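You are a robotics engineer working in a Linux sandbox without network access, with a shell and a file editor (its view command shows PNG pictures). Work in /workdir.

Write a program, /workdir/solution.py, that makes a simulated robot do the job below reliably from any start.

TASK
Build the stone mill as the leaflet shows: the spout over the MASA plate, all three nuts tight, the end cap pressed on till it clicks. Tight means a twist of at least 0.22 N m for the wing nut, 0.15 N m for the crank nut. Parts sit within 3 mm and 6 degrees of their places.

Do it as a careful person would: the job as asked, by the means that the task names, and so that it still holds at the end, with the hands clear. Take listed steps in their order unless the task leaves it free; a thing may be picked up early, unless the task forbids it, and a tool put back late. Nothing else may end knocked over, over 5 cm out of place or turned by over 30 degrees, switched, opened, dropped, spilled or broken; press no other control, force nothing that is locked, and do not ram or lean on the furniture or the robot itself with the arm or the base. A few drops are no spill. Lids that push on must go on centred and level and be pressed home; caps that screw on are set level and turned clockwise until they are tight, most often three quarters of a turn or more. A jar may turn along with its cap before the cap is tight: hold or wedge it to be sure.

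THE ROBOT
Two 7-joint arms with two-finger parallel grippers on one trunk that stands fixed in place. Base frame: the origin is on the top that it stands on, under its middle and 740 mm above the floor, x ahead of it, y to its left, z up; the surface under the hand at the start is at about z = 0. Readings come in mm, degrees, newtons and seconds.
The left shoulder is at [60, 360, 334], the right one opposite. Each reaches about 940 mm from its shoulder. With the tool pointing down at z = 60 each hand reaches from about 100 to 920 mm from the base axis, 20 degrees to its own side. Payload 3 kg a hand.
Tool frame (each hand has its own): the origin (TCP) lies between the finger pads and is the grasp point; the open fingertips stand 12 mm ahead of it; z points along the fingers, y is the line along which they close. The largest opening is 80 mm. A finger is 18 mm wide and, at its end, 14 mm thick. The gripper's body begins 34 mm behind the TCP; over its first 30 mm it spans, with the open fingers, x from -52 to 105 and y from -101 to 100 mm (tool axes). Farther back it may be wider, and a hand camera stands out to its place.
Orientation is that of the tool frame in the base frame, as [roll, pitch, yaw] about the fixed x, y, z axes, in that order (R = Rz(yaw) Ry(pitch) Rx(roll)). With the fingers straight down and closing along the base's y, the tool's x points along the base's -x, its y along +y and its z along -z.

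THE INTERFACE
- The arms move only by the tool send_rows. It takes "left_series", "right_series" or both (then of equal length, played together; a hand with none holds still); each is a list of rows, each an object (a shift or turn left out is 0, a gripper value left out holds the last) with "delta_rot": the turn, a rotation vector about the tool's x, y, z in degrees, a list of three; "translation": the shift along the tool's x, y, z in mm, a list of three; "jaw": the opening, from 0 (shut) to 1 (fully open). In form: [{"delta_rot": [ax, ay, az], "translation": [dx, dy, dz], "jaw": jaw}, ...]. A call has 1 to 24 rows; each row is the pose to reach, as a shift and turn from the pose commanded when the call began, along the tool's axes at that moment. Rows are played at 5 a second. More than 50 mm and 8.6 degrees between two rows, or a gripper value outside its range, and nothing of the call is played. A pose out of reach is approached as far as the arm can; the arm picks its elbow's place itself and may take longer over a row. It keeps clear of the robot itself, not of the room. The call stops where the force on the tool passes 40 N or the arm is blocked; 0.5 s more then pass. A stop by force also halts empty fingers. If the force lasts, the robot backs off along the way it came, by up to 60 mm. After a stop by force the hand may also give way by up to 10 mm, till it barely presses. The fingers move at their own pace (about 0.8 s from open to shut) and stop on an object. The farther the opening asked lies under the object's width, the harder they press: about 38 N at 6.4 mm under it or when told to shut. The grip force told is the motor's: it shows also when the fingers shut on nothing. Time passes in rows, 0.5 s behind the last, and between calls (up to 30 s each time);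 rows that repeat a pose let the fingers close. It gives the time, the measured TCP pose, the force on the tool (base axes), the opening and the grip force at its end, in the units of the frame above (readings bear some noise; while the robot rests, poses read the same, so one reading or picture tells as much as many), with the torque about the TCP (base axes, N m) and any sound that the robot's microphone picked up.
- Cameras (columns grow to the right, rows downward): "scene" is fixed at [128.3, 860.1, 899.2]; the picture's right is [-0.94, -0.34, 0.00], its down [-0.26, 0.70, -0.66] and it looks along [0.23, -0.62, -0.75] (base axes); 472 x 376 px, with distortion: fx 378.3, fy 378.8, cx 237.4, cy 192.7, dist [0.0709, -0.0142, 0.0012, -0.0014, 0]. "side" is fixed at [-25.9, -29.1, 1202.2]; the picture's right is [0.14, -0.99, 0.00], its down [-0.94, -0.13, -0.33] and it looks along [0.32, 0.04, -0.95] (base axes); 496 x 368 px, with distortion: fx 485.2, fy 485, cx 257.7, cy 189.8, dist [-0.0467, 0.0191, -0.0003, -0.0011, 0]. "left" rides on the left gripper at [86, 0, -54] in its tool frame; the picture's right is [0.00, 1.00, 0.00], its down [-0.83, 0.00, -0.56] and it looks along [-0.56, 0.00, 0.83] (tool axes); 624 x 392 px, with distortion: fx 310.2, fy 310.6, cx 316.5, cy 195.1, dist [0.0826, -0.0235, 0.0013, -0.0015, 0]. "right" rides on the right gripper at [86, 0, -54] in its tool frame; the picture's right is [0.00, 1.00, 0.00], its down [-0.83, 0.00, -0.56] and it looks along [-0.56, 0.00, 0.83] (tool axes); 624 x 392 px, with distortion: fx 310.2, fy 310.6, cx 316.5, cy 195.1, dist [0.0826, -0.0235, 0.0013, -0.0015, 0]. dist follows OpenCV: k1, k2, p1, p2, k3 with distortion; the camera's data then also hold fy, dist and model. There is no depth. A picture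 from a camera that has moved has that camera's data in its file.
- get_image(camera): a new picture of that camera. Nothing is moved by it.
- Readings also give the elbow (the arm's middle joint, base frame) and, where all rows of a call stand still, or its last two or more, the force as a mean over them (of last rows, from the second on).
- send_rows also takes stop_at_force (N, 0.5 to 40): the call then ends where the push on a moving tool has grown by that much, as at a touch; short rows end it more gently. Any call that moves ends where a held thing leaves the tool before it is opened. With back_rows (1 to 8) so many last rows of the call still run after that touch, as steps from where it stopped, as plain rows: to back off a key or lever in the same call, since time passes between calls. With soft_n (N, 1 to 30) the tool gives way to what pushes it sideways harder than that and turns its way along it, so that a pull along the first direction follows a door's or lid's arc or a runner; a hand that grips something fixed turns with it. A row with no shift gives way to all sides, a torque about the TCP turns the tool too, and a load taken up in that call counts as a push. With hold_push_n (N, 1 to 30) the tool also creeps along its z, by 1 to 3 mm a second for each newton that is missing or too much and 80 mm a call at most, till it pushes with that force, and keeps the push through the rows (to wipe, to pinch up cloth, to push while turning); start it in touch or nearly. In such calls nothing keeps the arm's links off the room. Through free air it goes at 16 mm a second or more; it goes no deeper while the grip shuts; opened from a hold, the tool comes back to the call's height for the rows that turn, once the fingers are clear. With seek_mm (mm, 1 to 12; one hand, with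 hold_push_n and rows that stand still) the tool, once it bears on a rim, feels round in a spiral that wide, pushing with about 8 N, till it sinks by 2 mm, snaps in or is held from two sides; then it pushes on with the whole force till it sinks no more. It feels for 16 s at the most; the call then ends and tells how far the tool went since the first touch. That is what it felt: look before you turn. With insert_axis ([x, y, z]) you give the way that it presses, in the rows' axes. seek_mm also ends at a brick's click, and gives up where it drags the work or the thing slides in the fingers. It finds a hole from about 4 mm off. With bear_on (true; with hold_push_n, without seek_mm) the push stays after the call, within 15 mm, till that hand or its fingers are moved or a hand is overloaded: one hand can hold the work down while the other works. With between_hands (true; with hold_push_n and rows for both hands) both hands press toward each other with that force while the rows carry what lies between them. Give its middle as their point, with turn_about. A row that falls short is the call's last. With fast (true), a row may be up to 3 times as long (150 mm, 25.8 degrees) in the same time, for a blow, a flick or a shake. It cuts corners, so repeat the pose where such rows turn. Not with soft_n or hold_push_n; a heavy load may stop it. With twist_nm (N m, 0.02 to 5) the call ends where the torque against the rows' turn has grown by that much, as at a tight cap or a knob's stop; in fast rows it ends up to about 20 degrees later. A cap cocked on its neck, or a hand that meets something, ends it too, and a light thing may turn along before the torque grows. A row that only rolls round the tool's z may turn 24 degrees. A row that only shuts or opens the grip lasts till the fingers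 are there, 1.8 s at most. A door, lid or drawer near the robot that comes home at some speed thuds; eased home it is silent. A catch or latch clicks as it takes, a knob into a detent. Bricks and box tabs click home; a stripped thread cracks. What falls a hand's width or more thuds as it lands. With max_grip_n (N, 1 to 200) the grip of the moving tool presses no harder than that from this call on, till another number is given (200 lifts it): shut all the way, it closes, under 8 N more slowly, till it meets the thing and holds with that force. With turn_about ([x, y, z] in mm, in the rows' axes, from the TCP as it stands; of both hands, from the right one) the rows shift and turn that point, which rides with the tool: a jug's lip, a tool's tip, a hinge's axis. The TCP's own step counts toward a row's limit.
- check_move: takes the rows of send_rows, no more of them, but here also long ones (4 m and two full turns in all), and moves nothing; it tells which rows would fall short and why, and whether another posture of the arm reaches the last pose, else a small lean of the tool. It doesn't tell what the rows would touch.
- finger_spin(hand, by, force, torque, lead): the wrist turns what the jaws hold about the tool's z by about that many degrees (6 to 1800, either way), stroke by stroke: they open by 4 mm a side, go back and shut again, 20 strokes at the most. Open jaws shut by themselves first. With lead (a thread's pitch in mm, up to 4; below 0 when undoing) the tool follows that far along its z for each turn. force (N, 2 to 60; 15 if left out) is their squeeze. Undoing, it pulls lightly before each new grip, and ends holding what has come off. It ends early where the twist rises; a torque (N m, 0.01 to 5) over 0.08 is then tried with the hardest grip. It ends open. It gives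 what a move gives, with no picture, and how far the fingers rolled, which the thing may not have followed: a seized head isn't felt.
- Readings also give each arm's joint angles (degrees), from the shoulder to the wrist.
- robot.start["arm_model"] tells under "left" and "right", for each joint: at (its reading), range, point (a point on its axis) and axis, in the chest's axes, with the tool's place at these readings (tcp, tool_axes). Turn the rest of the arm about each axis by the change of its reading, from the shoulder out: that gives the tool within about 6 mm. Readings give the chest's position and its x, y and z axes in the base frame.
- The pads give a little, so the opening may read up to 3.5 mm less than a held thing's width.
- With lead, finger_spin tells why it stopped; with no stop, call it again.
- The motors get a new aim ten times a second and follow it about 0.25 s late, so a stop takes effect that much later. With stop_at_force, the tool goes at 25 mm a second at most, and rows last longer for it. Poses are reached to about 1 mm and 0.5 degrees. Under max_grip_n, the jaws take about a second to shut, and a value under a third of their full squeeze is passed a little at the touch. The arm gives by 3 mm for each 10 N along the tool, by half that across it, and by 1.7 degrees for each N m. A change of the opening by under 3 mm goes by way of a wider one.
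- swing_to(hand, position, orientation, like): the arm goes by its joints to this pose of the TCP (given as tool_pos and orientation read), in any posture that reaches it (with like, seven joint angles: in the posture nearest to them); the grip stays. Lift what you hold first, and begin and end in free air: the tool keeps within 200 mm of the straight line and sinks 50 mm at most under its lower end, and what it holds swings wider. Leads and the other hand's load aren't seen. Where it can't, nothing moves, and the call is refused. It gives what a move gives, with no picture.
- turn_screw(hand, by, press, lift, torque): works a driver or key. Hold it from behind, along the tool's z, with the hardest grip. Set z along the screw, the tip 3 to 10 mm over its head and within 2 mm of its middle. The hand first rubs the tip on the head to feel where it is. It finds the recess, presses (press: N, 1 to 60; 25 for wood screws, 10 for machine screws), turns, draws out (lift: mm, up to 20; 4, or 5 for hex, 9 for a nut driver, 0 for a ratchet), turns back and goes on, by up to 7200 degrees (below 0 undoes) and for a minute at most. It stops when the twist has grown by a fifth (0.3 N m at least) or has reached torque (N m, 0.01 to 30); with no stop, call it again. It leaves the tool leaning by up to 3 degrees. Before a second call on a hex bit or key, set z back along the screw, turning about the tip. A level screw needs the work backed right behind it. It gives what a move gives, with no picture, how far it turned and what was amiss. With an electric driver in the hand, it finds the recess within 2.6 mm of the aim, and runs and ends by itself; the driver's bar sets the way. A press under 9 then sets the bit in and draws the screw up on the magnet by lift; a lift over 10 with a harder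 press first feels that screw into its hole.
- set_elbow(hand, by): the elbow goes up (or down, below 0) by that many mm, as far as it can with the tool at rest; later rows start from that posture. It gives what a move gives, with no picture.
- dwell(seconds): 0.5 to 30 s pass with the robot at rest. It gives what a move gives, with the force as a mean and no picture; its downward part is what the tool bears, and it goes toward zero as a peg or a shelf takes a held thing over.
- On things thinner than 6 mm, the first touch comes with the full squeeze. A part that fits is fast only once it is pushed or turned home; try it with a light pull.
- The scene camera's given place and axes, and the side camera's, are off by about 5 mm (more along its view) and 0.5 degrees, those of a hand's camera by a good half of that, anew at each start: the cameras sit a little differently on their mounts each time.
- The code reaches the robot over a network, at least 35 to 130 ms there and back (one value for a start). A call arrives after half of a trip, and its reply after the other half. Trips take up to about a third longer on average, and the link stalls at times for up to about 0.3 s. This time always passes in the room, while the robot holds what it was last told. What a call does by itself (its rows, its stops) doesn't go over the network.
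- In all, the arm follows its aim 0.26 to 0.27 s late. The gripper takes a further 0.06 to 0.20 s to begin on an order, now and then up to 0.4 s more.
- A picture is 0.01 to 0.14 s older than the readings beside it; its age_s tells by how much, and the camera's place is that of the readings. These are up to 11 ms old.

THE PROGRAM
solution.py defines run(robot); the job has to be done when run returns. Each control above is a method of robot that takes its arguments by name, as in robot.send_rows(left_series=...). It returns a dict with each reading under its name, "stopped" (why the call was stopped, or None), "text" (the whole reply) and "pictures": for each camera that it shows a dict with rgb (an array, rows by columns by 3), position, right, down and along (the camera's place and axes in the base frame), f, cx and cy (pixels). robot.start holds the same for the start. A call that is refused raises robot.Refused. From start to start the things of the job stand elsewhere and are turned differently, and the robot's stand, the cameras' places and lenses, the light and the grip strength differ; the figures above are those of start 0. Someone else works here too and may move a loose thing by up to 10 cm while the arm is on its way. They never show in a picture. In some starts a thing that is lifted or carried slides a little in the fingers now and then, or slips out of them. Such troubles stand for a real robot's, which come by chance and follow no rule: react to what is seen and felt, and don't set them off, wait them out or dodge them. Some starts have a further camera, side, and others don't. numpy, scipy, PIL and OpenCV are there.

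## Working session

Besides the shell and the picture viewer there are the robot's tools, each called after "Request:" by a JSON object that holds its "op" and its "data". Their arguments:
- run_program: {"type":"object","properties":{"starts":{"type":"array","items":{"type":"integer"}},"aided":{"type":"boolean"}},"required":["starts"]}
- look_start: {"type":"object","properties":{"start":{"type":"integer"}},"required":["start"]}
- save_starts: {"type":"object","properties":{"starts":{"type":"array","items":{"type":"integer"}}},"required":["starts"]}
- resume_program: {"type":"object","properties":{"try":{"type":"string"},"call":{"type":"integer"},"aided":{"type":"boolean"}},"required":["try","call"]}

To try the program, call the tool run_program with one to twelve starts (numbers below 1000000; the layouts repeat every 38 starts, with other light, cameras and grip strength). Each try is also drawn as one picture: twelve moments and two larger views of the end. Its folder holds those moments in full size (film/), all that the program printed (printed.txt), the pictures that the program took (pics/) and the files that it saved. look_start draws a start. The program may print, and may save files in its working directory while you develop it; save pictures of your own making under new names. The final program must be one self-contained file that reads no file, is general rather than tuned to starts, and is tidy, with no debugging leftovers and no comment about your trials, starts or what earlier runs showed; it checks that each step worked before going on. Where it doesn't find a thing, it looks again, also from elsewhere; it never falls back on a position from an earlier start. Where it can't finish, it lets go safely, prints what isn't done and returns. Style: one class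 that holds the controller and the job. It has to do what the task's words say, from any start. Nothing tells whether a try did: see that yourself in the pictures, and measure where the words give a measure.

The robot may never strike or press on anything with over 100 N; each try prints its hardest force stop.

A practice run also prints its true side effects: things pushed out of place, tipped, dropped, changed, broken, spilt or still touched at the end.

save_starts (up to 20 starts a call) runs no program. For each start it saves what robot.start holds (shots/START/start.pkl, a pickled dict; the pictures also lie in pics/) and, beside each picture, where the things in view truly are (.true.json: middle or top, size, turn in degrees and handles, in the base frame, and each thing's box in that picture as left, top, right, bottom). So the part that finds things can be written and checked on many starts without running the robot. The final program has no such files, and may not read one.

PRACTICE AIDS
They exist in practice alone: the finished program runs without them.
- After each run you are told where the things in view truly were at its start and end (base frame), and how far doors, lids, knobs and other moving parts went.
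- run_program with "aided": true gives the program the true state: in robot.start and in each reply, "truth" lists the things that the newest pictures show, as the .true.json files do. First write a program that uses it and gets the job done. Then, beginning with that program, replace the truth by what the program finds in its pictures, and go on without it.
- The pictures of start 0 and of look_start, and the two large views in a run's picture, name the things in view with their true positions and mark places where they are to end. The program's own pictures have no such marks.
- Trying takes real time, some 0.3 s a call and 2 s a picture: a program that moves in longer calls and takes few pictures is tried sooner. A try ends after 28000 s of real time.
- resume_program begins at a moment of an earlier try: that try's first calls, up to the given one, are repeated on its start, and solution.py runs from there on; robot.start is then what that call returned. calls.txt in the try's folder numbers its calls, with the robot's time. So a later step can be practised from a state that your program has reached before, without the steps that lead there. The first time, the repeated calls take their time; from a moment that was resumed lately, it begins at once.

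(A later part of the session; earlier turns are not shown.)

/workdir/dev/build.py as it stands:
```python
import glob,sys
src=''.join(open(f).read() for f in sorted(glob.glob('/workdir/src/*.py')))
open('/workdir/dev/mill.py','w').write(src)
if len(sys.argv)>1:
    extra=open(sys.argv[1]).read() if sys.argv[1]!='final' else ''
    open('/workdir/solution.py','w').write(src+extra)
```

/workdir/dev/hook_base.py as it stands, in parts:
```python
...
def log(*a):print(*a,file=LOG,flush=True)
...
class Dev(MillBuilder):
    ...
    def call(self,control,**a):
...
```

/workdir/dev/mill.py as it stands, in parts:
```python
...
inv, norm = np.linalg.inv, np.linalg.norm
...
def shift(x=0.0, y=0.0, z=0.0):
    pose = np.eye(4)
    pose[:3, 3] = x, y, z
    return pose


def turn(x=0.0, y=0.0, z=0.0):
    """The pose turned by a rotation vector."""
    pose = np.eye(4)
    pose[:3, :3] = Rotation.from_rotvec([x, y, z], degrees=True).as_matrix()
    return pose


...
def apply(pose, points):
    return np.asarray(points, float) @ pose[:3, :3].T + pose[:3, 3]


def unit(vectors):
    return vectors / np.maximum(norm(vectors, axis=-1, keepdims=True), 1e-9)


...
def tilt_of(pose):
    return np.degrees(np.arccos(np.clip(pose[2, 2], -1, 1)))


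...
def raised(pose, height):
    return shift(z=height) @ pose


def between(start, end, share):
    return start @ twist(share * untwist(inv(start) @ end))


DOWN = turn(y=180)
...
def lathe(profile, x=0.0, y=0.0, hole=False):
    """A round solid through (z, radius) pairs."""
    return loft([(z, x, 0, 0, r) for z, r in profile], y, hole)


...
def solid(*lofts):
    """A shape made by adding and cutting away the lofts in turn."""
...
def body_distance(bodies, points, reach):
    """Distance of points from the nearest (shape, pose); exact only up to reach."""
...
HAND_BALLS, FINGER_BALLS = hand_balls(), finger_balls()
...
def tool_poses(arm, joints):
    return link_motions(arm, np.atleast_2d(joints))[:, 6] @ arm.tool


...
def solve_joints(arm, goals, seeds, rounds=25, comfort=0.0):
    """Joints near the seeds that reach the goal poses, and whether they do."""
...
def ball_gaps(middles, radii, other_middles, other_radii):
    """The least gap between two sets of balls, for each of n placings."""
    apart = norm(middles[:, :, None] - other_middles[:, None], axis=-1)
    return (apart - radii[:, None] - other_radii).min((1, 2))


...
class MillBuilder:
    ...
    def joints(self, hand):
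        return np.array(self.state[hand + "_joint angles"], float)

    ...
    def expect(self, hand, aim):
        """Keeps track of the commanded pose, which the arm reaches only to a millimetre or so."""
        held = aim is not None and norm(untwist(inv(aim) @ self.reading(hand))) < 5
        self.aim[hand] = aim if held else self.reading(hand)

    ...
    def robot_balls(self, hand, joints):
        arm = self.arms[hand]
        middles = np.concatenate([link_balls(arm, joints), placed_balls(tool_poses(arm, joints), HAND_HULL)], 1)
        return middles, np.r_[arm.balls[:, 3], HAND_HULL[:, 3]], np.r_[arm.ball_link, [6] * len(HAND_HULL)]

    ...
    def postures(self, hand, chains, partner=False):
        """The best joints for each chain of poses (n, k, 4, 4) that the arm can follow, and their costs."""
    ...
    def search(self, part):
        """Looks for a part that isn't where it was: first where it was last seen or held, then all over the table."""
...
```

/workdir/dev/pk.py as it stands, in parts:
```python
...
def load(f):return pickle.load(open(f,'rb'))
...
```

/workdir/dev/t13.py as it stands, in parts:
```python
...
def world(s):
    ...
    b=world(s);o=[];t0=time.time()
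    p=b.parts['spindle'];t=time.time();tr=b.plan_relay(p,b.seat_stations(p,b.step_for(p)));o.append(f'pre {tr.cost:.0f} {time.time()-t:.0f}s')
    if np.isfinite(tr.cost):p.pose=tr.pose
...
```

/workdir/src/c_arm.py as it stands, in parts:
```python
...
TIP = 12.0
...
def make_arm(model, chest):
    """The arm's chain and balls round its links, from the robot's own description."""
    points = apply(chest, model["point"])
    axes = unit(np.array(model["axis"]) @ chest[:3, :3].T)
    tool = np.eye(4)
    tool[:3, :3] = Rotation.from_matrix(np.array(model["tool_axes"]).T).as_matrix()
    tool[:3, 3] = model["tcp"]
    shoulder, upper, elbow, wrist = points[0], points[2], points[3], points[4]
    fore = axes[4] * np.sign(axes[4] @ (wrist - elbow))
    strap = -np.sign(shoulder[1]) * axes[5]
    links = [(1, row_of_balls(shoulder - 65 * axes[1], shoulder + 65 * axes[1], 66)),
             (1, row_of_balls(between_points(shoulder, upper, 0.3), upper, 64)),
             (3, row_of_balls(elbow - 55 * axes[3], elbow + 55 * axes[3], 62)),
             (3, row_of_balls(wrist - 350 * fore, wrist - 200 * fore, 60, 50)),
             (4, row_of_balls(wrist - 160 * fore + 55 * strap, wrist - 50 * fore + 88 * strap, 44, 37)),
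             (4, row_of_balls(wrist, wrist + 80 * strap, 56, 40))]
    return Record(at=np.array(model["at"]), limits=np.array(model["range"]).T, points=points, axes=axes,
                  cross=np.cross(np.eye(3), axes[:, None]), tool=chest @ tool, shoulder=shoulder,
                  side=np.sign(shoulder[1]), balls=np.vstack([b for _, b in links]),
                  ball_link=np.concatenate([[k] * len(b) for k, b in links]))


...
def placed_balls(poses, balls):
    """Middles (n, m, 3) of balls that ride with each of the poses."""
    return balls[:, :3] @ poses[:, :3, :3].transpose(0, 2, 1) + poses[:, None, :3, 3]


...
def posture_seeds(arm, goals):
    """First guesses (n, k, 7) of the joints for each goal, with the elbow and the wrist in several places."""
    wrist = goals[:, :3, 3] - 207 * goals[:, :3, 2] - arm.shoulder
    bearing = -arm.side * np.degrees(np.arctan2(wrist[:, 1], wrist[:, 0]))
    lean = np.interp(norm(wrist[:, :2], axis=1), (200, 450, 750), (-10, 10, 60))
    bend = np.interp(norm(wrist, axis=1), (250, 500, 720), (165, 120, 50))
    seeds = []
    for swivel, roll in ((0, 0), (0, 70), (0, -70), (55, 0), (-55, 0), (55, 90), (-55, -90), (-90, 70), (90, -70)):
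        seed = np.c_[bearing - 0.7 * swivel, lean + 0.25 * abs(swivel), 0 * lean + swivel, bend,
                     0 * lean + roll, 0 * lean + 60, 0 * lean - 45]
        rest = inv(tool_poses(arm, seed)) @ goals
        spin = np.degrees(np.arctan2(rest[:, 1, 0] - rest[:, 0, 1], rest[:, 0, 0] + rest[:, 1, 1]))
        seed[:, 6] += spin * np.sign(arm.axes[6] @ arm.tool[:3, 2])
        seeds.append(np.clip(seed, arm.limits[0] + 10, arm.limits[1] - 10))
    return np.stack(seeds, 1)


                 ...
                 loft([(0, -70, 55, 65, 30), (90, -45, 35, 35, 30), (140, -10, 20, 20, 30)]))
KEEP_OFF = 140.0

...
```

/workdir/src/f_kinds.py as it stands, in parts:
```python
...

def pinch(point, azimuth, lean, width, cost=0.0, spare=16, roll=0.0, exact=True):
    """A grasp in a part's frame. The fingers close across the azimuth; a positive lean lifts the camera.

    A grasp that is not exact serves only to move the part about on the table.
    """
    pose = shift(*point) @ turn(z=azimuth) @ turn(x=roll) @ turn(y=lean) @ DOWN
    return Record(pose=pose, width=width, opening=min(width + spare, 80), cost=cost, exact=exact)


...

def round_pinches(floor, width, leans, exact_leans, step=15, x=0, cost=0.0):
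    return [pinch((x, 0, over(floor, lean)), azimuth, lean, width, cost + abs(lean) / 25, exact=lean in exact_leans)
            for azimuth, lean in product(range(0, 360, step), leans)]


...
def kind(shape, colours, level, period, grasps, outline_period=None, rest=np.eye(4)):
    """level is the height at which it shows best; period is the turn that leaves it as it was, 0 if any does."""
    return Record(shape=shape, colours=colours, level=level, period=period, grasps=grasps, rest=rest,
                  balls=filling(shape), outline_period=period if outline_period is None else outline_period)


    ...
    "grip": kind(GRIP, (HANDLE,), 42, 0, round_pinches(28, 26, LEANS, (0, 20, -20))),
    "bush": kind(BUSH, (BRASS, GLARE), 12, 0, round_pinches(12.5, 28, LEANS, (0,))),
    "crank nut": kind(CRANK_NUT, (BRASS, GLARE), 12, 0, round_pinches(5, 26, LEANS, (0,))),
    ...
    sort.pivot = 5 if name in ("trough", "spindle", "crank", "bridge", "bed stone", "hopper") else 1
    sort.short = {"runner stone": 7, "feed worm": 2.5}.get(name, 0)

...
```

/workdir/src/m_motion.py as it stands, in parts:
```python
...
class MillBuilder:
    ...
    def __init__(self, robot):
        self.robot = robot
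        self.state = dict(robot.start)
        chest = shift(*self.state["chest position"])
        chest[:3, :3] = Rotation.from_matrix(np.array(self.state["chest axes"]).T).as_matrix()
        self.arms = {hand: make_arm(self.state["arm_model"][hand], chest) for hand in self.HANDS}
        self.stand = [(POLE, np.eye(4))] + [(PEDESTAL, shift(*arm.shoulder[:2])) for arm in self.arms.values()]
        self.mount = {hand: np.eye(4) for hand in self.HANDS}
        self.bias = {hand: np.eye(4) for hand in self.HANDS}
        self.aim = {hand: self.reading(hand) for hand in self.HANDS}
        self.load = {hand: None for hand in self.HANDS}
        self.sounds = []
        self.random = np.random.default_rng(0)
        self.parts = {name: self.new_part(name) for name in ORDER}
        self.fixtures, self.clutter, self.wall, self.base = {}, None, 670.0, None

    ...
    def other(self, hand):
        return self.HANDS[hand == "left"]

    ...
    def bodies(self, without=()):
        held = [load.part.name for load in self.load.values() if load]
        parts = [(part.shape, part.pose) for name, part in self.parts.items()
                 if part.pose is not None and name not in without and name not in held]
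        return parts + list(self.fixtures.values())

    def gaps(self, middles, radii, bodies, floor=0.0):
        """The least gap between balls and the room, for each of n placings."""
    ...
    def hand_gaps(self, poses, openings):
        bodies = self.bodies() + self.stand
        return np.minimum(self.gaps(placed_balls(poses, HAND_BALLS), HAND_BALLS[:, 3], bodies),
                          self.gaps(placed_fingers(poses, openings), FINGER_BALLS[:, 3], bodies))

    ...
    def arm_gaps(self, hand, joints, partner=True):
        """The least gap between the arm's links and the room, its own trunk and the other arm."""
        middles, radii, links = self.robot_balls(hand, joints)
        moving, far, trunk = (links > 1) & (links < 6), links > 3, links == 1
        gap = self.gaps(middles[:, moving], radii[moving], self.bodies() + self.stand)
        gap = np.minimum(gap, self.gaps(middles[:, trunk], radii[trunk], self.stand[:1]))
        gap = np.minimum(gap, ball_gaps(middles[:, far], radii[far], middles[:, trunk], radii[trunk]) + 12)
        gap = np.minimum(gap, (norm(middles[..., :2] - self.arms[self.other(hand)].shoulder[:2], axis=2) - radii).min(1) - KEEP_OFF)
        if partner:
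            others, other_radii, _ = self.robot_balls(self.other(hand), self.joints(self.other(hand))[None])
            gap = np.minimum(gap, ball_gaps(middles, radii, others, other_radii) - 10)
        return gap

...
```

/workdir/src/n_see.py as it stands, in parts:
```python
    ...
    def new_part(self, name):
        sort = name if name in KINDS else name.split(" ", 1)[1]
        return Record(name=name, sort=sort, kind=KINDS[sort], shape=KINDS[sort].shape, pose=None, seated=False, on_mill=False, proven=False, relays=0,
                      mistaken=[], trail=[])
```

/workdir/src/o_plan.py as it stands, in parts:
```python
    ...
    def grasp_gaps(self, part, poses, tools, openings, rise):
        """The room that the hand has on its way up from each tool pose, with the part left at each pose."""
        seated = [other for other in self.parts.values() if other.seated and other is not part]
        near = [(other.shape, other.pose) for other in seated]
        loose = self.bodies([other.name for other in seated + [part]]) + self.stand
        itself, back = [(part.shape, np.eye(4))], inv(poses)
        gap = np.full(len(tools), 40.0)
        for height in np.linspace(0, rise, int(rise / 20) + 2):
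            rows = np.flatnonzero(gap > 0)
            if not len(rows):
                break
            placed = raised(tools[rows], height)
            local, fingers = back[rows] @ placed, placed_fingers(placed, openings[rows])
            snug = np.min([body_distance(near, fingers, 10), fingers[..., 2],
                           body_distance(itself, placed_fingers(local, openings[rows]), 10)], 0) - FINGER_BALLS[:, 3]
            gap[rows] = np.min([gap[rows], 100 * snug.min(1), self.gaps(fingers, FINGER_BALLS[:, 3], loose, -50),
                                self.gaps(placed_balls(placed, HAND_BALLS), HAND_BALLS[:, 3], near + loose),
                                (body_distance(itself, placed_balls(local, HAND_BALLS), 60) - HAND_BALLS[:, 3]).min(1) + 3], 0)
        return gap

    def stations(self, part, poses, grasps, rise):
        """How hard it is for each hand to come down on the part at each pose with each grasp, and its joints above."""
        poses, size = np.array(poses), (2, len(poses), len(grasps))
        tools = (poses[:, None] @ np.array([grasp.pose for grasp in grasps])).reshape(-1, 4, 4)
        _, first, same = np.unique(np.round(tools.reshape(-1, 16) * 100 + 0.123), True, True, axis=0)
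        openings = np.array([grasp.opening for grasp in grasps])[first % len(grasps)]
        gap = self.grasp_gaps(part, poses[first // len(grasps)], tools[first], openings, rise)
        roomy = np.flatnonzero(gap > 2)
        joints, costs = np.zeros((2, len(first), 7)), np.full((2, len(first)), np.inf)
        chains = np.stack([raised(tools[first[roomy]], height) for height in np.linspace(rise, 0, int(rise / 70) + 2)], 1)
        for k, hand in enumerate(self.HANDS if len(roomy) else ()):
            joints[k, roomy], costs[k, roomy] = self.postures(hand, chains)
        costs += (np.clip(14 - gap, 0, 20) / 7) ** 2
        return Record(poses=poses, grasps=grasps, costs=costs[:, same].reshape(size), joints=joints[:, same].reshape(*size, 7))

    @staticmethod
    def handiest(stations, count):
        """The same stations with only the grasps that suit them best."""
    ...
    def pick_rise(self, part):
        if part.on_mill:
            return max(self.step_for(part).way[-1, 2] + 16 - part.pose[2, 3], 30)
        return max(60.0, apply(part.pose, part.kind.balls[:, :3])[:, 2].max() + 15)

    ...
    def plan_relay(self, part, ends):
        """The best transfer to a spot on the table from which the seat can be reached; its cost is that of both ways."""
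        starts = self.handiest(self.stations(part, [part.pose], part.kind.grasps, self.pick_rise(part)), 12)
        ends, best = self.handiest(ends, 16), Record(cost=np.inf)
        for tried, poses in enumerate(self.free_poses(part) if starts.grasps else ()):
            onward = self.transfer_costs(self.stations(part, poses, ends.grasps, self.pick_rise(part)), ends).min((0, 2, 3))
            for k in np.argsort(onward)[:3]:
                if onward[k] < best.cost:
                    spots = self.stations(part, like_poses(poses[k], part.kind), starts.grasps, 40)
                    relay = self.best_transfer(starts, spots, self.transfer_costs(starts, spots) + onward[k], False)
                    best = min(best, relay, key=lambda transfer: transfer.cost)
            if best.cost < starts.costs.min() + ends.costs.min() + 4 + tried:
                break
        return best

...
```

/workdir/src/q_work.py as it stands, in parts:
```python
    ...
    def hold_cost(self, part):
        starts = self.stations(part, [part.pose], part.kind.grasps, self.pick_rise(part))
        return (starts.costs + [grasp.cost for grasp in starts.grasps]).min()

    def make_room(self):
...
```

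```bash
cd /workdir; cat dev/mk.sh; cat > dev/h11.py <<'E'
def run(robot):
    b=Dev(robot);out=[]
    def ray(hand,poses,tag):
        rel=inv(b.aim[hand])@np.array(poses)
        rows=[dict(translation=s[:3].tolist(),delta_rot=s[3:].tolist()) for s in map(untwist,rel)]
        try:t=robot.check_move(**{hand+'_series':rows})['text']
        except robot.Refused as e:t='REFUSED '+str(e)
        out.append(dict(hand=hand,poses=np.array(poses),tag=tag,text=t,q={h:b.joints(h) for h in b.HANDS}))
        if len(out)<4:log(t)
    def pose(c,az,r,z,yaw,lean):
        return shift(c[0],c[1],z)@turn(z=az)@shift(r)@turn(z=yaw)@turn(y=lean)@DOWN
    def go(hand,q):
        P=tool_poses(b.arms[hand],np.array(q,float))[0]
        b.call('swing_to',hand=hand,position=P[:3,3].tolist(),orientation=Rotation.from_matrix(P[:3,:3]).as_euler('xyz',degrees=True).tolist(),like=list(q));b.expect(hand,None)
    go('right',[-65,-15,0,115,0,80,-45])
    L=(60,360);R=(60,-360)
    for q,nm in(([0,-15,0,115,0,80,-45],'n'),([0,-30,0,160,140,-30,-140],'f')):
        if nm=='f':
            qq,ok=solve_joints(b.arms['left'],np.array([pose(L,30,260,260,180,20)]),[[-30,0,0,150,140,0,-100]],40,.5);log(qq,ok);q=qq[0]
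        go('left',q)
        for z in(15,70,140):
            for yaw,lean in((0,0),(90,0),(180,0),(-90,0),(45,0),(135,0),(180,20),(180,40),(180,55),(150,40),(0,-20),(0,-40),(90,30),(-90,30)):
                ray('left',[pose(L,20*(nm=='f'),r,z,yaw,lean) for r in np.linspace(330,100,24)],('own',nm,z,yaw,lean))
    go('left',[0,-15,0,115,0,80,-45])
    for z in(15,70,140):
        for yaw,lean in((0,0),(90,0),(180,0),(-90,0),(180,30),(180,55),(0,-30),(90,30)):
            ray('left',[pose(R,55,r,z,yaw,lean) for r in np.linspace(330,100,24)],('other','n',z,yaw,lean))
            ray('left',[pose((0,0),10,r,z,yaw,lean) for r in np.linspace(290,60,24)],('pole','n',z,yaw,lean))
    # hand against hand
    for yaw in(0,90,180,45):
        qq,c=b.postures('right',np.array([[pose((400,-100),0,0,330,yaw,0)]]));go('right',qq[0])
        for az in(90,135):
          for dz,y2,lean in((-30,180,90),(-30,0,-90),(-130,180,60),(-130,0,-60),(-30,0,-75),(0,90,0),(0,0,0)):
            ray('left',[pose((400,-100),az,r,330+dz,y2,lean) for r in np.linspace(270,40,24)],('hand',yaw,az,dz,y2,lean))
    pickle.dump(out,open('rays.pkl','wb'))
E
dev/mk.sh dev/h11.py
```

```text
#!/bin/bash
cd /workdir; cat dev/hook_base.py $1 > dev/_h.py; python3 dev/build.py dev/_h.py; python3 -c "import solution"; date
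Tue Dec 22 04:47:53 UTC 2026
```

Request:
{"op": "run_program", "data": {"starts": [20]}}

```text
start 20: the program ran to its end; ended at 40 s after 196 calls; force stops 0; side effects: none; picture: runs/021_start20/film.png
truly, at the start (base frame, mm): masa trough middle [276.0, 457.0, 12.0], turned -81.0 degrees; bed stone middle [631.0, 548.0, 15.0], turned -96.0 degrees; mill spindle middle [213.0, 73.0, 6.0], turned 60.0 degrees; runner stone middle [610.0, -152.0, 22.0], turned -174.0 degrees; feed worm middle [501.0, -58.0, 25.0], turned -98.0 degrees; corn hopper middle [215.0, -276.0, 27.0], turned -57.0 degrees; mill bridge middle [558.0, -281.0, 6.0], turned -2.0 degrees; bearing bush middle [291.0, -146.0, 11.0], turned 172.0 degrees; mill crank middle [334.0, -84.0, 37.0], turned 175.0 degrees; crank grip middle [536.0, 468.0, 28.0], turned 108.0 degrees; wing nut middle [480.0, 335.0, 11.0], turned 178.0 degrees; wing nut middle [499.0, 399.0, 11.0], turned -125.0 degrees; crank nut middle [501.0, -159.0, 8.0], turned -14.0 degrees; end cap middle [449.0, 297.0, 8.0], turned -70.0 degrees; stone mill leaflet middle [643.0, 167.0, 133.0], turned -92.0 degrees; narrow divider middle [415.0, -376.0, 48.0], turned 0.0 degrees
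truly, at the end (base frame, mm): masa trough middle [276.0, 457.0, 12.0], turned -81.0 degrees; bed stone middle [631.0, 548.0, 15.0], turned -96.0 degrees; mill spindle middle [213.0, 73.0, 6.0], turned 60.0 degrees; runner stone middle [610.0, -152.0, 22.0], turned -174.0 degrees; feed worm middle [501.0, -58.0, 25.0], turned -98.0 degrees; corn hopper middle [215.0, -276.0, 27.0], turned -57.0 degrees; mill bridge middle [558.0, -281.0, 6.0], turned -2.0 degrees; bearing bush middle [291.0, -146.0, 11.0], turned 172.0 degrees; mill crank middle [334.0, -84.0, 37.0], turned 175.0 degrees; crank grip middle [536.0, 468.0, 28.0], turned 108.0 degrees; wing nut middle [480.0, 335.0, 11.0], turned 178.0 degrees; wing nut middle [499.0, 399.0, 11.0], turned -125.0 degrees; crank nut middle [501.0, -159.0, 8.0], turned -14.0 degrees; end cap middle [449.0, 297.0, 8.0], turned -70.0 degrees; narrow divider middle [415.0, -376.0, 48.0], turned 0.0 degrees; wide divider middle [415.0, -424.0, 48.0], turned 0.0 degrees
```

```bash
cd /workdir; grep -v "swing" runs/021_start20/log.txt | head -12 | cut -c1-700
```

```text
left hand would fall short: row 14, 15, 16, 17, 18, 19, 20, 21, 22, 23, 24 (row 14: joint 4, 6 at its end (1 is at the shoulder); short by 12.0 mm and 0.0 degrees; no clear posture reaches the last pose from here)
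left hand would fall short: row 14, 15, 16, 17, 18, 19, 20, 21, 22, 23, 24 (row 14: the arm would meet the robot's body; short by 4.0 mm and 0.0 degrees; no clear posture reaches the last pose from here)
left hand would fall short: row 19, 20, 21, 22, 23, 24 (row 19: the arm would meet the robot's body; short by 6.0 mm and 0.0 degrees; no clear posture reaches the last pose from here)
[[  6.  -34.  -20.9 158.8 151.  -31.   37.3]] [False]
```

```bash
cd /workdir/dev; cat > t32.py <<'E'
from t13 import *
import re
out=pickle.load(open('/workdir/runs/021_start20/rays.pkl','rb'));b=world(20)
HB=np.vstack([HAND_BALLS,FINGER_BALLS+np.c_[0*FINGER_BALLS[:,0],40*np.sign(FINGER_BALLS[:,1]),0*FINGER_BALLS[:,:2]]])
for o in out:
    m=re.search(r'\(row (\d+): (.*?); short by ([\d.]+) mm and ([\d.]+)',o['text']);t=o['tag']
    if not m:print(t,'free' if 'REF' not in o['text'] else 'refused');continue
    k=int(m[1])-1;why=m[2][:28].replace('the arm would meet ','')
    if 'joint' in why and 'all' not in sys.argv:continue
    P=o['poses'][k].copy();d=unit(o['poses'][0][:3,3]-o['poses'][-1][:3,3]);P[:3,3]+=d*min(float(m[3]),10)
    B=apply(P,HB[:,:3])
    if t[0]=='hand':
        O=apply(tool_poses(b.arms['right'],o['q']['right'])[0],HB[:,:3]);D=norm(B[:,None]-O,axis=2)-HB[:,3:]-HB[:,3];i,j=np.unravel_index(D.argmin(),D.shape)
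        print(t,why,k,'gap',D.min().round(),HB[i,:3],HB[j,:3]);continue
    c={'own':(60,360),'other':(60,-360),'pole':(0,0)}[t[0]]
    g=norm(B[:,:2]-c,axis=1)-HB[:,3];gs=body_distance(b.stand,B,300)-HB[:,3];i=gs.argmin()
    print(*t,why,k,'r',norm(P[:2,3]-c).round(),'axis',g.min().round(),'stand',gs.min().round(),HB[i,:3].round())
E
python3 t32.py | grep -v "^own f\|('own', 'f'" | cut -c1-120
```

```text
own n 15 90 0 the robot 13 r 204.0 axis 101.0 stand 33.0 [  0.  81. -56.]
own n 15 180 0 the robot 18 r 156.0 axis 105.0 stand 34.0 [   0.    0. -135.]
own n 15 45 0 the robot 16 r 175.0 axis 105.0 stand 37.0 [   0.   76. -130.]
own n 15 135 0 the robot 16 r 178.0 axis 108.0 stand 39.0 [   0.   76. -130.]
own n 15 180 20 the robot 13 r 204.0 axis 71.0 stand 13.0 [   0.    0. -245.]
own n 15 150 40 the robot 6 r 274.0 axis 110.0 stand 46.0 [   0.    0. -201.]
own n 15 0 -20 the robot 11 r 230.0 axis 97.0 stand 36.0 [101.  -3. -67.]
own n 15 90 30 the robot 14 r 200.0 axis 101.0 stand 31.0 [  0.  81. -56.]
own n 15 -90 30 the robot 13 r 204.0 axis 105.0 stand 35.0 [  0. -81. -56.]
own n 70 135 0 the robot 5 r 290.0 axis 215.0 stand 115.0 [  0.  77. -78.]
own n 70 180 20 the robot 8 r 260.0 axis 127.0 stand 71.0 [   0.    0. -245.]
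own n 70 180 40 the robot 0 r 340.0 axis 134.0 stand 75.0 [   0.    0. -245.]
own n 70 150 40 the robot 4 r 300.0 axis 133.0 stand 74.0 [   0.    0. -245.]
own n 70 0 -20 the robot 8 r 260.0 axis 127.0 stand 71.0 [   0.    0. -245.]
own n 70 0 -40 the robot 4 r 299.0 axis 93.0 stand 34.0 [   0.    0. -245.]
own n 140 0 0 the robot 7 r 266.0 axis 161.0 stand 102.0 [ 87.   0. -66.]
own n 140 180 0 the robot 6 r 278.0 axis 227.0 stand 139.0 [-47. -10. -46.]
own n 140 -90 0 the robot 7 r 266.0 axis 163.0 stand 96.0 [  0. -81. -56.]
own n 140 45 0 the robot 7 r 266.0 axis 191.0 stand 111.0 [ 14.  92. -39.]
own n 140 135 0 the robot 6 r 278.0 axis 203.0 stand 119.0 [-14.  92. -39.]
own n 140 180 40 the robot 4 r 300.0 axis 94.0 stand 48.0 [   0.    0. -245.]
own n 140 150 40 the robot 2 r 315.0 axis 146.0 stand 96.0 [   0.    0. -245.]
own n 140 0 -40 the robot 4 r 298.0 axis 92.0 stand 46.0 [   0.    0. -245.]
own n 140 -90 30 the robot 9 r 249.0 axis 149.0 stand 82.0 [  0. -81. -56.]
other n 15 0 0 the robot 12 r 215.0 axis 110.0 stand 43.0 [101.  -3. -67.]
pole n 15 0 0 the robot 16 r 140.0 axis 35.0 stand -15.0 [ 87.   0. -66.]
other n 15 90 0 the robot 13 r 206.0 axis 103.0 stand 28.0 [   0.   75. -104.]
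pole n 15 90 0 the robot 15 r 149.0 axis 46.0 stand -13.0 [   0.   75. -104.]
other n 15 180 0 the robot 18 r 157.0 axis 106.0 stand 26.0 [   0.    0. -135.]
pole n 15 180 0 the robot 21 r 85.0 axis 34.0 stand -18.0 [-47.  -3. -46.]
other n 15 -90 0 the robot 13 r 210.0 axis 107.0 stand 31.0 [   0.  -75. -104.]
pole n 15 -90 0 the robot 16 r 140.0 axis 37.0 stand -22.0 [   0.  -75. -104.]
other n 15 180 30 the robot 11 r 230.0 axis 59.0 stand 0.0 [   0.    0. -245.]
pole n 15 180 30 the robot 14 r 156.0 axis -15.0 stand -17.0 [   0.    0. -135.]
other n 15 180 55 the robot 0 r 340.0 axis 90.0 stand 15.0 [   0.    0. -245.]
pole n 15 180 55 the robot 5 r 250.0 axis 0.0 stand -23.0 [   0.    0. -223.]
other n 15 0 -30 the robot 0 r 340.0 axis 168.0 stand 90.0 [   0.   75. -104.]
pole n 15 0 -30 the robot 12 r 179.0 axis 7.0 stand 2.0 [101.   3. -67.]
other n 15 90 30 the robot 13 r 206.0 axis 107.0 stand 30.0 [   0.   75. -104.]
pole n 15 90 30 the robot 15 r 147.0 axis 50.0 stand -2.0 [  0.  77. -78.]
other n 70 0 0 the robot 12 r 215.0 axis 110.0 stand 38.0 [ 87.   0. -66.]
pole n 70 0 0 the robot 18 r 119.0 axis 14.0 stand -2.0 [101.   3. -67.]
other n 70 90 0 the robot 13 r 206.0 axis 103.0 stand 30.0 [  0.  77. -78.]
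pole n 70 90 0 the robot 11 r 184.0 axis 81.0 stand 23.0 [  0.  81. -56.]
other n 70 180 0 the other 16 r 178.0 axis 127.0 stand 52.0 [-47. -10. -46.]
pole n 70 180 0 the robot 23 r 68.0 axis 17.0 stand -12.0 [-14. -10. -39.]
other n 70 -90 0 the robot 13 r 209.0 axis 106.0 stand 32.0 [  0. -77. -78.]
pole n 70 -90 0 the robot 18 r 116.0 axis 13.0 stand -14.0 [-14. -92. -39.]
other n 70 180 30 the other 5 r 284.0 axis 113.0 stand 54.0 [   0.    0. -245.]
pole n 70 180 30 the robot 16 r 140.0 axis -31.0 stand -16.0 [   0.    0. -245.]
other n 70 180 55 the other 3 r 307.0 axis 57.0 stand -1.0 [   0.    0. -245.]
pole n 70 180 55 the robot 6 r 238.0 axis -12.0 stand -12.0 [   0.    0. -245.]
other n 70 0 -30 the robot 0 r 339.0 axis 168.0 stand 95.0 [  0.  77. -78.]
pole n 70 0 -30 the robot 14 r 160.0 axis -12.0 stand -16.0 [ 87.   0. -66.]
other n 70 90 30 the robot 13 r 206.0 axis 107.0 stand 31.0 [  0.  81. -56.]
pole n 70 90 30 the robot 18 r 120.0 axis 24.0 stand -15.0 [  0.  81. -56.]
other n 140 0 0 the other 15 r 186.0 axis 81.0 stand 23.0 [101.  -3. -67.]
pole n 140 0 0 the robot 19 r 107.0 axis 3.0 stand 1.0 [101.   3. -67.]
other n 140 90 0 the other 15 r 186.0 axis 83.0 stand 25.0 [   0.   75. -104.]
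pole n 140 90 0 the robot 10 r 199.0 axis 96.0 stand 71.0 [-14.  92. -39.]
other n 140 180 0 the other 15 r 186.0 axis 135.0 stand 73.0 [-47.  -3. -46.]
('pole', 'n', 140, 180, 0) free
other n 140 -90 0 the other 15 r 185.0 axis 82.0 stand 24.0 [   0.  -75. -104.]
pole n 140 -90 0 the robot 20 r 100.0 axis -3.0 stand -5.0 [  0. -81. -56.]
other n 140 180 30 the other 3 r 308.0 axis 137.0 stand 97.0 [   0.    0. -245.]
pole n 140 180 30 the robot 17 r 129.0 axis -42.0 stand -12.0 [   0.    0. -245.]
other n 140 180 55 the other 0 r 340.0 axis 90.0 stand 32.0 [   0.    0. -245.]
pole n 140 180 55 the robot 7 r 224.0 axis -26.0 stand -11.0 [   0.    0. -245.]
other n 140 0 -30 the robot 3 r 310.0 axis 138.0 stand 91.0 [ 87.   0. -66.]
pole n 140 0 -30 the robot 16 r 138.0 axis -34.0 stand -3.0 [   0.    0. -245.]
other n 140 90 30 the other 17 r 170.0 axis 72.0 stand 14.0 [  0.  81. -56.]
pole n 140 90 30 the robot 20 r 100.0 axis 6.0 stand -3.0 [ 14.  92. -39.]
('hand', 0, 90, -30, 180, 90) the other 0 gap -30.0 [   0.    0. -223.] [ 0. 51.  9.]
('hand', 0, 90, -30, 0, -90) the other 0 gap -30.0 [   0.    0. -223.] [ 0. 51.  9.]
('hand', 0, 90, -130, 180, 60) the other 0 gap -36.0 [   0.    0. -245.] [ 0. 51.  9.]
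('hand', 0, 90, -130, 0, -60) the other 0 gap -36.0 [   0.    0. -245.] [ 0. 51.  9.]
('hand', 0, 90, -30, 0, -75) the other 0 gap -48.0 [   0.    0. -245.] [  0.   44.3 -39. ]
('hand', 0, 90, 0, 90, 0) the other 18 gap -49.0 [   0.    0. -135.] [   0.   76. -130.]
('hand', 0, 90, 0, 0, 0) the other 13 gap -28.0 [ 70.89   0.   -77.11] [  0.  77. -78.]
('hand', 0, 135, -30, 180, 90) the other 0 gap -18.0 [   0.    0. -245.] [ 6. 43.  9.]
('hand', 0, 135, -30, 0, -90) the other 0 gap -18.0 [   0.    0. -245.] [ 6. 43.  9.]
('hand', 0, 135, -130, 180, 60) the other 0 gap -9.0 [   0.    0. -245.] [ 6. 51.  9.]
('hand', 0, 135, -130, 0, -60) the other 0 gap -9.0 [   0.    0. -245.] [ 6. 51.  9.]
('hand', 0, 135, -30, 0, -75) the other 0 gap -36.0 [   0.    0. -245.] [ 14.    30.67 -39.  ]
('hand', 0, 135, 0, 90, 0) the other 12 gap 4.0 [   0.   75. -104.] [   0.   45. -104.]
('hand', 0, 135, 0, 0, 0) the other 12 gap 8.0 [101. -10. -67.] [  0.   38.5 -78. ]
('hand', 90, 90, -30, 180, 90) the other 0 gap 4.0 [   0.    0. -245.] [ -6. -43.   9.]
('hand', 90, 90, -30, 0, -90) the other 0 gap 4.0 [   0.    0. -245.] [ -6. -43.   9.]
('hand', 90, 90, -130, 180, 60) the other 0 gap 4.0 [   0.    0. -245.] [-47.     3.33 -46.  ]
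('hand', 90, 90, -130, 0, -60) the other 0 gap 4.0 [   0.    0. -245.] [-47.     3.33 -46.  ]
('hand', 90, 90, -30, 0, -75) the other 0 gap -40.0 [   0.    0. -245.] [-47.     3.33 -46.  ]
('hand', 90, 90, 0, 90, 0) the other 18 gap -49.0 [   0.   76. -130.] [   0.    0. -135.]
('hand', 90, 90, 0, 0, 0) the other 13 gap -6.0 [101. -10. -67.] [-47. -10. -68.]
('hand', 90, 135, -30, 180, 90) the other 0 gap -18.0 [   0.    0. -245.] [-6. 43.  9.]
('hand', 90, 135, -30, 0, -90) the other 0 gap -18.0 [   0.    0. -245.] [-6. 43.  9.]
('hand', 90, 135, -130, 180, 60) the other 0 gap -10.0 [   0.    0. -245.] [-6. 51.  9.]
('hand', 90, 135, -130, 0, -60) the other 0 gap -10.0 [   0.    0. -245.] [-6. 51.  9.]
('hand', 90, 135, -30, 0, -75) the other 0 gap -36.0 [   0.    0. -245.] [-14.    30.67 -39.  ]
('hand', 90, 135, 0, 90, 0) the other 12 gap 3.0 [   0.   75. -104.] [   0.   45. -104.]
('hand', 90, 135, 0, 0, 0) the other 12 gap 7.0 [101.  10. -67.] [  0.   38.5 -78. ]
('hand', 180, 90, -30, 180, 90) the other 0 gap -31.0 [   0.    0. -223.] [  0. -51.   9.]
('hand', 180, 90, -30, 0, -90) the other 0 gap -31.0 [   0.    0. -223.] [  0. -51.   9.]
('hand', 180, 90, -130, 180, 60) the other 0 gap -35.0 [   0.    0. -245.] [  0. -51.   9.]
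('hand', 180, 90, -130, 0, -60) the other 0 gap -35.0 [   0.    0. -245.] [  0. -51.   9.]
('hand', 180, 90, -30, 0, -75) the other 0 gap -49.0 [   0.    0. -245.] [  0.  -44.3 -39. ]
('hand', 180, 90, 0, 90, 0) the other 18 gap -49.0 [   0.   76. -130.] [   0.    0. -135.]
('hand', 180, 90, 0, 0, 0) the other 13 gap -29.0 [ 87.   0. -66.] [  0.   -57.75 -78.  ]
('hand', 180, 135, -30, 180, 90) the other 0 gap -19.0 [   0.    0. -245.] [ -6. -43.   9.]
('hand', 180, 135, -30, 0, -90) the other 0 gap -19.0 [   0.    0. -245.] [ -6. -43.   9.]
('hand', 180, 135, -130, 180, 60) the other 0 gap -10.0 [   0.    0. -245.] [ -6. -51.   9.]
('hand', 180, 135, -130, 0, -60) the other 0 gap -10.0 [   0.    0. -245.] [ -6. -51.   9.]
('hand', 180, 135, -30, 0, -75) the other 0 gap -37.0 [   0.    0. -245.] [-14.   -30.67 -39.  ]
('hand', 180, 135, 0, 90, 0) the other 12 gap 3.0 [   0.   75. -104.] [   0.  -45. -104.]
('hand', 180, 135, 0, 0, 0) the other 12 gap 7.0 [101. -10. -67.] [  0.  -38.5 -78. ]
('hand', 45, 90, -30, 180, 90) the other 0 gap -18.0 [   0.    0. -245.] [-6. 43.  9.]
('hand', 45, 90, -30, 0, -90) the other 0 gap -18.0 [   0.    0. -245.] [-6. 43.  9.]
('hand', 45, 90, -130, 180, 60) the other 0 gap -10.0 [   0.    0. -245.] [-6. 51.  9.]
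('hand', 45, 90, -130, 0, -60) the other 0 gap -10.0 [   0.    0. -245.] [-6. 51.  9.]
('hand', 45, 90, -30, 0, -75) the other 0 gap -36.0 [   0.    0. -245.] [-14.    30.67 -39.  ]
('hand', 45, 90, 0, 90, 0) the other 18 gap -48.0 [   0.   76. -130.] [   0.    0. -135.]
('hand', 45, 90, 0, 0, 0) the other 13 gap 1.0 [101.  10. -67.] [  0.   38.5 -78. ]
('hand', 45, 135, -30, 180, 90) the other 0 gap -30.0 [   0.    0. -223.] [ 0. 51.  9.]
('hand', 45, 135, -30, 0, -90) the other 0 gap -30.0 [   0.    0. -223.] [ 0. 51.  9.]
('hand', 45, 135, -130, 180, 60) the other 0 gap -35.0 [   0.    0. -245.] [ 0. 51.  9.]
('hand', 45, 135, -130, 0, -60) the other 0 gap -35.0 [   0.    0. -245.] [ 0. 51.  9.]
('hand', 45, 135, -30, 0, -75) the other 0 gap -48.0 [   0.    0. -245.] [  0.   44.3 -39. ]
('hand', 45, 135, 0, 90, 0) the other 12 gap -47.0 [   0.   75. -104.] [   0.   75. -104.]
('hand', 45, 135, 0, 0, 0) the other 12 gap -28.0 [ 87.   0. -66.] [  0.  77. -78.]
```

```bash
cd /workdir/dev; cat > t33.py <<'E'
from t13 import *
import re
out=pickle.load(open('/workdir/runs/021_start20/rays.pkl','rb'));b=world(20);arm=b.arms['left']
for o in out:
    t=o['tag']
    if t[0]!='own' or t[4]!=0 and not(t[3]==180 and t[4]<0):continue
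    m=re.search(r'\(row (\d+): (.*?); short by ([\d.]+) mm and ([\d.]+)',o['text'])
    if not m:print(t,'free');continue
    k=int(m[1])-1;why=m[2][:18].replace('the arm would meet','body')
    q=o['q']['left'][None]
    for P in [between(tool_poses(arm,q)[0],o['poses'][0],s) for s in np.linspace(0,1,8)]+list(o['poses'][:k+1]):q,ok=solve_joints(arm,P[None],q,12,.3)
    mm,r,l=b.robot_balls('left',q);far,tr=l>3,l==1
    print(*t[1:],why,'r',round(330-10*k+min(float(m[3]),10)),'q',q[0].round(),ok[0],'self',(ball_gaps(mm[:,far],r[far],mm[:,tr],r[tr])+12).round())
E
python3 t33.py | cut -c1-130
```

```text
n 15 0 0 joint 4, 6 at its  r 210 q [ 26.  14. -33. 172. -25. -18.  18.] False self [84.]
n 15 90 0 body r 204 q [  9.  10. -12. 172.  -7. -16.  95.] False self [100.]
n 15 180 0 body r 156 q [ -33.  -97.  -24.  172.  -21.   90. -197.] False self [65.]
n 15 -90 0 joint 4, 6 at its  r 210 q [ -29.   15.   36.  172.   29.  -19. -111.] False self [84.]
n 15 45 0 body r 175 q [ 49.  32. -57. 172. -52. -31.  89.] False self [26.]
n 15 135 0 body r 178 q [  49.   32.  -57.  172.  -52.  -31. -181.] False self [26.]
n 70 0 0 joint 4 at its end r 246 q [ -3. -12.   9. 172.  15.   8.  -9.] False self [113.]
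n 70 90 0 joint 4 at its end r 246 q [-13. -10.  27. 172.  35.   8.  68.] False self [94.]
n 70 180 0 joint 4, 7 at its  r 279 q [  16.   -4.  -21.  172.  -13.    6. -171.] False self [95.]
n 70 -90 0 joint 4 at its end r 246 q [  4. -12. -10. 172. -16.   8. -81.] False self [93.]
n 70 45 0 joint 4 at its end r 246 q [ -8. -11.  19. 172.  27.   8.  28.] False self [103.]
n 70 135 0 body r 290 q [ -99.   12.   81.  171.  -60.   13. -184.] True self [-14.]
n 140 0 0 body r 266 q [ -7. -32.  12. 172.  12.  30.  -7.] False self [110.]
n 140 90 0 joint 4 at its end r 266 q [-20. -33.  34. 172.  34.  33.  69.] False self [87.]
n 140 180 0 body r 278 q [  20.  -29.  -30.  172.  -29.   30. -162.] False self [80.]
n 140 -90 0 body r 266 q [  7. -32. -12. 172. -13.  30. -82.] False self [95.]
n 140 45 0 body r 266 q [-14. -32.  23. 172.  24.  31.  31.] False self [98.]
n 140 135 0 body r 278 q [  49.  -48.  -70.  172.  -65.   50. -183.] False self [-5.]
f 15 0 0 joint 5, 7 at its  r 340 q [-162.  -39.  154.  118.  162.  -31.  117.] False self [236.]
f 15 90 0 joint 4, 6 at its  r 210 q [ 162.  -19. -162.  160.  156.   -2.  -56.] False self [104.]
f 15 180 0 joint 4, 6, 7 at i r 217 q [ 162.  -19. -162.  158.  151.   -3.   39.] False self [115.]
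f 15 -90 0 body r 204 q [-15.  20.   2. 158. 162.  -2. 115.] False self [109.]
f 15 45 0 joint 4, 6 at its  r 210 q [ 162.  -19. -162.  160.  156.   -2. -101.] False self [104.]
f 15 135 0 joint 4, 6 at its  r 210 q [ 162.  -19. -162.  160.  156.   -2.  -11.] False self [104.]
f 70 0 0 joint 5, 7 at its  r 340 q [ -7.  27. -19. 125. 162. -31. 117.] False self [231.]
f 70 90 0 body r 200 q [ 120.   -9. -126.  165.  144.  -12.  -41.] True self [54.]
f 70 180 0 body r 160 q [ 105.   -4. -110.  171.  149.   -8.   46.] True self [2.]
f 70 -90 0 body r 200 q [-40.   8.  27. 162. 162. -11. 114.] False self [76.]
f 70 45 0 body r 170 q [ 111.   -5. -115.  170.  147.   -9.  -87.] True self [16.]
f 70 135 0 body r 170 q [ 111.   -5. -115.  170.  147.   -9.    3.] True self [16.]
f 140 0 0 joint 5, 7 at its  r 340 q [ 12.  20. -37. 126. 162. -31. 117.] False self [214.]
f 140 90 0 body r 220 q [ 57. -18. -65. 162. 146. -30. -47.] True self [18.]
f 140 180 0 body r 180 q [ 42. -21. -48. 169. 147. -29.  46.] True self [12.]
f 140 -90 0 body r 186 q [-151.   14.  140.  165.  160.  -27.  117.] False self [15.]
f 140 45 0 body r 214 q [ 57. -18. -65. 162. 146. -30. -92.] True self [38.]
f 140 135 0 body r 180 q [ 42. -21. -48. 169. 147. -29.   1.] True self [12.]
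```

```bash
cd /workdir; cp -r src /tmp/src_020; python3 - <<'E'
import re
def sub(f,a,b,n=1):
    s=open(f).read();assert a in s,(f,a);open(f,'w').write(s.replace(a,b) if n==0 else s.replace(a,b,n))
f='src/c_arm.py'
sub(f,'''    for swivel, roll in ((0, 0), (0, 70), (0, -70), (55, 0), (-55, 0), (55, 90), (-55, -90), (-90, 70), (90, -70)):
        seed = np.c_[bearing - 0.7 * swivel, lean + 0.25 * abs(swivel), 0 * lean + swivel, bend,
                     0 * lean + roll, 0 * lean + 60, 0 * lean - 45]
''','''    for swivel, roll, flex in ((0, 0, 60), (0, 70, 60), (0, -70, 60), (55, 0, 60), (-55, 0, 60), (55, 90, 60), (-55, -90, 60),
                               (-90, 70, 60), (90, -70, 60), (0, 140, 0), (0, -140, 0)):
        seed = np.c_[bearing - 0.7 * swivel, lean + 0.25 * abs(swivel) + (60 - flex) / 3, 0 * lean + swivel, bend,
                     np.tile((roll, flex, -45), (len(goals), 1))]
''')
sub(f,'''    return Record(at=np.array(model["at"]), limits=np.array(model["range"]).T,''','''    limits = np.array(model["range"], float).T
    limits[1, 3] -= 2
    return Record(at=np.array(model["at"]), limits=limits,''')
sub(f,'KEEP_OFF = 140.0','PEDESTAL_GUARD = solid(lathe([(0, 106), (420, 106)]))\nKEEP_OFF = 136.0')
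f='src/m_motion.py'
sub(f,'''        self.mount = {hand''','''        self.guards = [(PEDESTAL_GUARD, pose) for _, pose in self.stand[1:]]
        self.mount = {hand''')
sub(f,'''        bodies = self.bodies() + self.stand
        return np.minimum(self.gaps(placed_balls(poses, HAND_BALLS), HAND_BALLS[:, 3], bodies),''','''        bodies = self.bodies() + self.stand + self.guards
        return np.minimum(self.gaps(placed_balls(poses, HAND_BALLS), HAND_BALLS[:, 3], bodies),''')
sub(f,'''radii[trunk]) + 12)
        gap = np.minimum(gap, (norm(middles[..., :2] - self.arms[self.other(hand)].shoulder[:2], axis=2) - radii).min(1) - KEEP_OFF)
''','''radii[trunk]) + 4)
        apart = norm(middles[..., :2] - self.arms[self.other(hand)].shoulder[:2], axis=2) - radii
        gap = np.minimum(gap, np.where((links < 6) | (middles[..., 2] > 215), apart - KEEP_OFF, 40).min(1))
''')
f='src/o_plan.py'
sub(f,'+ [part]]) + self.stand\n','+ [part]]) + self.stand + self.guards\n')
sub(f,'''        roomy = np.flatnonzero(gap > 2)
''','''        roomy = np.flatnonzero(gap > 2)
''')
sub(f,'''        costs += (np.clip(14 - gap, 0, 20) / 7) ** 2
''','''        costs += (np.clip(14 - gap, 0, 20) / 7) ** 2
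        for hand, tool in part.shunned:
            apart = inv(tool) @ tools[first]
            costs[self.HANDS.index(hand)] += 3 * np.exp(-norm(apart[:, :3, 3], axis=1) / 60 - 3 * (3 - apart[:, :3, :3].trace(0, 1, 2)))
''')
sub(f,'''    @staticmethod
    def handiest(''','''    def varied(self, part, grasp):
        """A grasp like the given one, but moved, turned and leaned at random, and with less room between the fingers."""
        tool = part.pose @ grasp.pose
        slide, spin, lean = self.random.uniform(-1, 1, 3) * (*part.kind.leeway, 25)
        middle = tool[:3, 3] + slide * unit(np.cross(tool[:3, 1], (0, 0, 1)))
        moved = shift(*middle) @ turn(z=spin) @ shift(*-tool[:3, 3]) @ tool @ turn(y=lean)
        moved = raised(moved, lowest_tip(tool) - lowest_tip(moved))
        return Record(pose=inv(part.pose) @ moved, width=grasp.width, opening=max(grasp.opening - 4, grasp.width + 6),
                      cost=1.5 + tilt_of(moved @ DOWN) / 30, exact=False)

    def holds(self, part):
        """The handiest ways to take the part from where it lies, with unusual grasps if the usual ones are hard."""
        rise = self.pick_rise(part)
        usual = self.handiest(self.stations(part, [part.pose], part.kind.grasps, rise), 12)
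        if self.least_cost(usual) < 5.5:
            return usual
        upper = [grasp for grasp in part.kind.grasps if (part.pose @ grasp.pose)[2, 2] < -0.3]
        grasps = [self.varied(part, upper[k]) for k in self.random.integers(len(upper), size=2500)]
        gap = self.grasp_gaps(part, np.array([part.pose] * len(grasps)), np.array([part.pose @ grasp.pose for grasp in grasps]),
                              np.array([grasp.opening for grasp in grasps]), rise)
        roomiest = [grasps[k] for k in np.argsort(-np.minimum(gap, 10), kind="stable")[:300]]
        return self.handiest(self.stations(part, [part.pose], usual.grasps + roomiest, rise), 12)

    @staticmethod
    def least_cost(stations):
        return (stations.costs + [grasp.cost for grasp in stations.grasps]).min(initial=np.inf)

    @staticmethod
    def handiest(''')
sub(f,'''        starts = self.handiest(self.stations(part, [part.pose], part.kind.grasps, self.pick_rise(part)), 12)
        ends, best = self.handiest(ends, 16), Record(cost=np.inf)''','''        starts, ends, best = self.holds(part), self.handiest(ends, 16), Record(cost=np.inf)''')
f='src/q_work.py'
sub(f,'''        starts = self.stations(part, [part.pose], part.kind.grasps, self.pick_rise(part))
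        return (starts.costs + [grasp.cost for grasp in starts.grasps]).min()
''','''        return self.least_cost(self.holds(part))
''')
sub('src/n_see.py','mistaken=[], trail=[])','mistaken=[], trail=[], shunned=[])')
f='src/f_kinds.py'
sub(f,'spare=16','spare=11')
sub(f,'''def round_pinches(''','''def lowest_tip(tool):
    return tool[2, 3] + TIP * tool[2, 2] - 9 * abs(tool[2, 0])


def round_pinches(''')
sub(f,'round_pinches(12.5, 28','round_pinches(13.5, 28')
sub(f,'''    sort.short =''','''    sort.leeway = {"spindle": (18, 5), "bridge": (18, 5), "wing nut": (3, 25), "trough": (3, 4), "bed stone": (2, 3), "hopper": (3, 4),
                   "crank": (3, 5)}.get(name, (3, 15))
    sort.short =''')
E
python3 dev/build.py; cd dev; cat > t34.py <<'E'
from t13 import *
for a in sys.argv[1:]:
    s,n=a.split(':');b=world(int(s));n=[x for x in b.parts if x.replace(' ','').startswith(n) or n in x][0]
    p=b.parts[n];t=time.time();st=b.holds(p);o=''
    if st.grasps:
        g=st.grasps[0];T=p.pose@g.pose;h=st.costs[:,0,0].argmin();gap=b.grasp_gaps(p,p.pose[None],T[None],np.array([g.opening]),b.pick_rise(p))
        o=f'{b.HANDS[h]} gap {gap[0]:.1f} tilt {tilt_of(T@DOWN):.0f} q {st.joints[h,0,0].round()}'
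    print(a,round(b.least_cost(st),1),f'{time.time()-t:.0f}s',o,flush=True)
E
export OMP_NUM_THREADS=1 OPENBLAS_NUM_THREADS=1; python3 t34.py 0:worm 26:worm 13:bridge 15:bridge 17:bridge 7:first 9:second 15:second 16:second 19:first 24:first 28:first 28:cap 31:cap 33:cap 22:trough 32:trough 3:spindle 8:spindle 18:spindle 19:spindle 26:spindle 27:spindle 31:spindle 33:spindle 36:spindle 37:spindle 25:crank
```

```text
0:worm 6.4 5s right gap 7.1 tilt 67 q [ -5.  34.  16. 116. 134.  37.  16.]
26:worm inf 4s 
13:bridge inf 4s 
15:bridge 4.5 5s right gap 3.6 tilt 17 q [ 32.  33. -21. 118. -12.  30.  96.]
17:bridge inf 4s 
7:first 2.5 8s right gap 19.2 tilt 21 q [  69.    9.    9.  151.   31.   35. -147.]
9:second 4.2 0s right gap 2.1 tilt 0 q [ 65.  10.  -0. 154.   0.  16.  55.]
15:second 2.5 8s left gap 9.5 tilt 7 q [ 36.  18. -14. 138.  10.  31.  -4.]
16:second 2.6 13s left gap 9.2 tilt 13 q [ 22.  22.   5. 130.  11.  39.  33.]
19:first 7.3 8s left gap 8.2 tilt 39 q [ 74.  59. -78. 166.  54.  72. -59.]
24:first 3.2 9s right gap 5.4 tilt 2 q [ 63.  17.  -1. 141.  -3.  21.  67.]
28:first 5.6 7s right gap 14.5 tilt 20 q [ 28.  68.  58.  90. -47.  47. -51.]
28:cap 8.4 5s left gap 4.3 tilt 50 q [-109.   48.   75.  165.  -48.   80.   39.]
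31:cap inf 4s 
33:cap inf 5s 
22:trough 1.8 2s right gap 28.1 tilt 0 q [  51.   36.   23.  112.  -22.   37. -109.]
32:trough 4.1 2s left gap 21.3 tilt 20 q [ -73.   17.   26.  157. -142.  -19.   32.]
3:spindle 6.9 8s left gap 5.6 tilt 11 q [ -21.   12.  -10.  159. -144.  -19.   18.]
8:spindle 7.0 5s left gap 5.6 tilt 11 q [ -15.   12.  -13.  159. -144.  -20.   15.]
18:spindle 4.4 0s left gap 2.1 tilt 15 q [ 62.  12.  -3. 147. -12.  34. -19.]
19:spindle 4.9 15s left gap 12.7 tilt 3 q [  -3.   12.  -40.  158. -144.  -18.   16.]
26:spindle 6.0 7s left gap 9.9 tilt 11 q [ -19.   13.  -17.  159. -145.  -21.   12.]
27:spindle 7.8 5s left gap 5.5 tilt 11 q [ -19.   12.  -26.  161. -146.  -21.    0.]
31:spindle inf 5s 
33:spindle 4.4 21s right gap 2.9 tilt 6 q [ 61.  17.   3. 146.   6.  12. -28.]
36:spindle 6.9 20s right gap 4.5 tilt 17 q [  45.   51.   30.   95.  -37.   27. -173.]
37:spindle 4.1 1s left gap 3.5 tilt 15 q [ 70.  25.  -3. 124.  -6.  45. -16.]
25:crank 5.6 6s left gap 15.7 tilt 40 q [  21.   44.   58.  128. -126.   34.  -75.]
```

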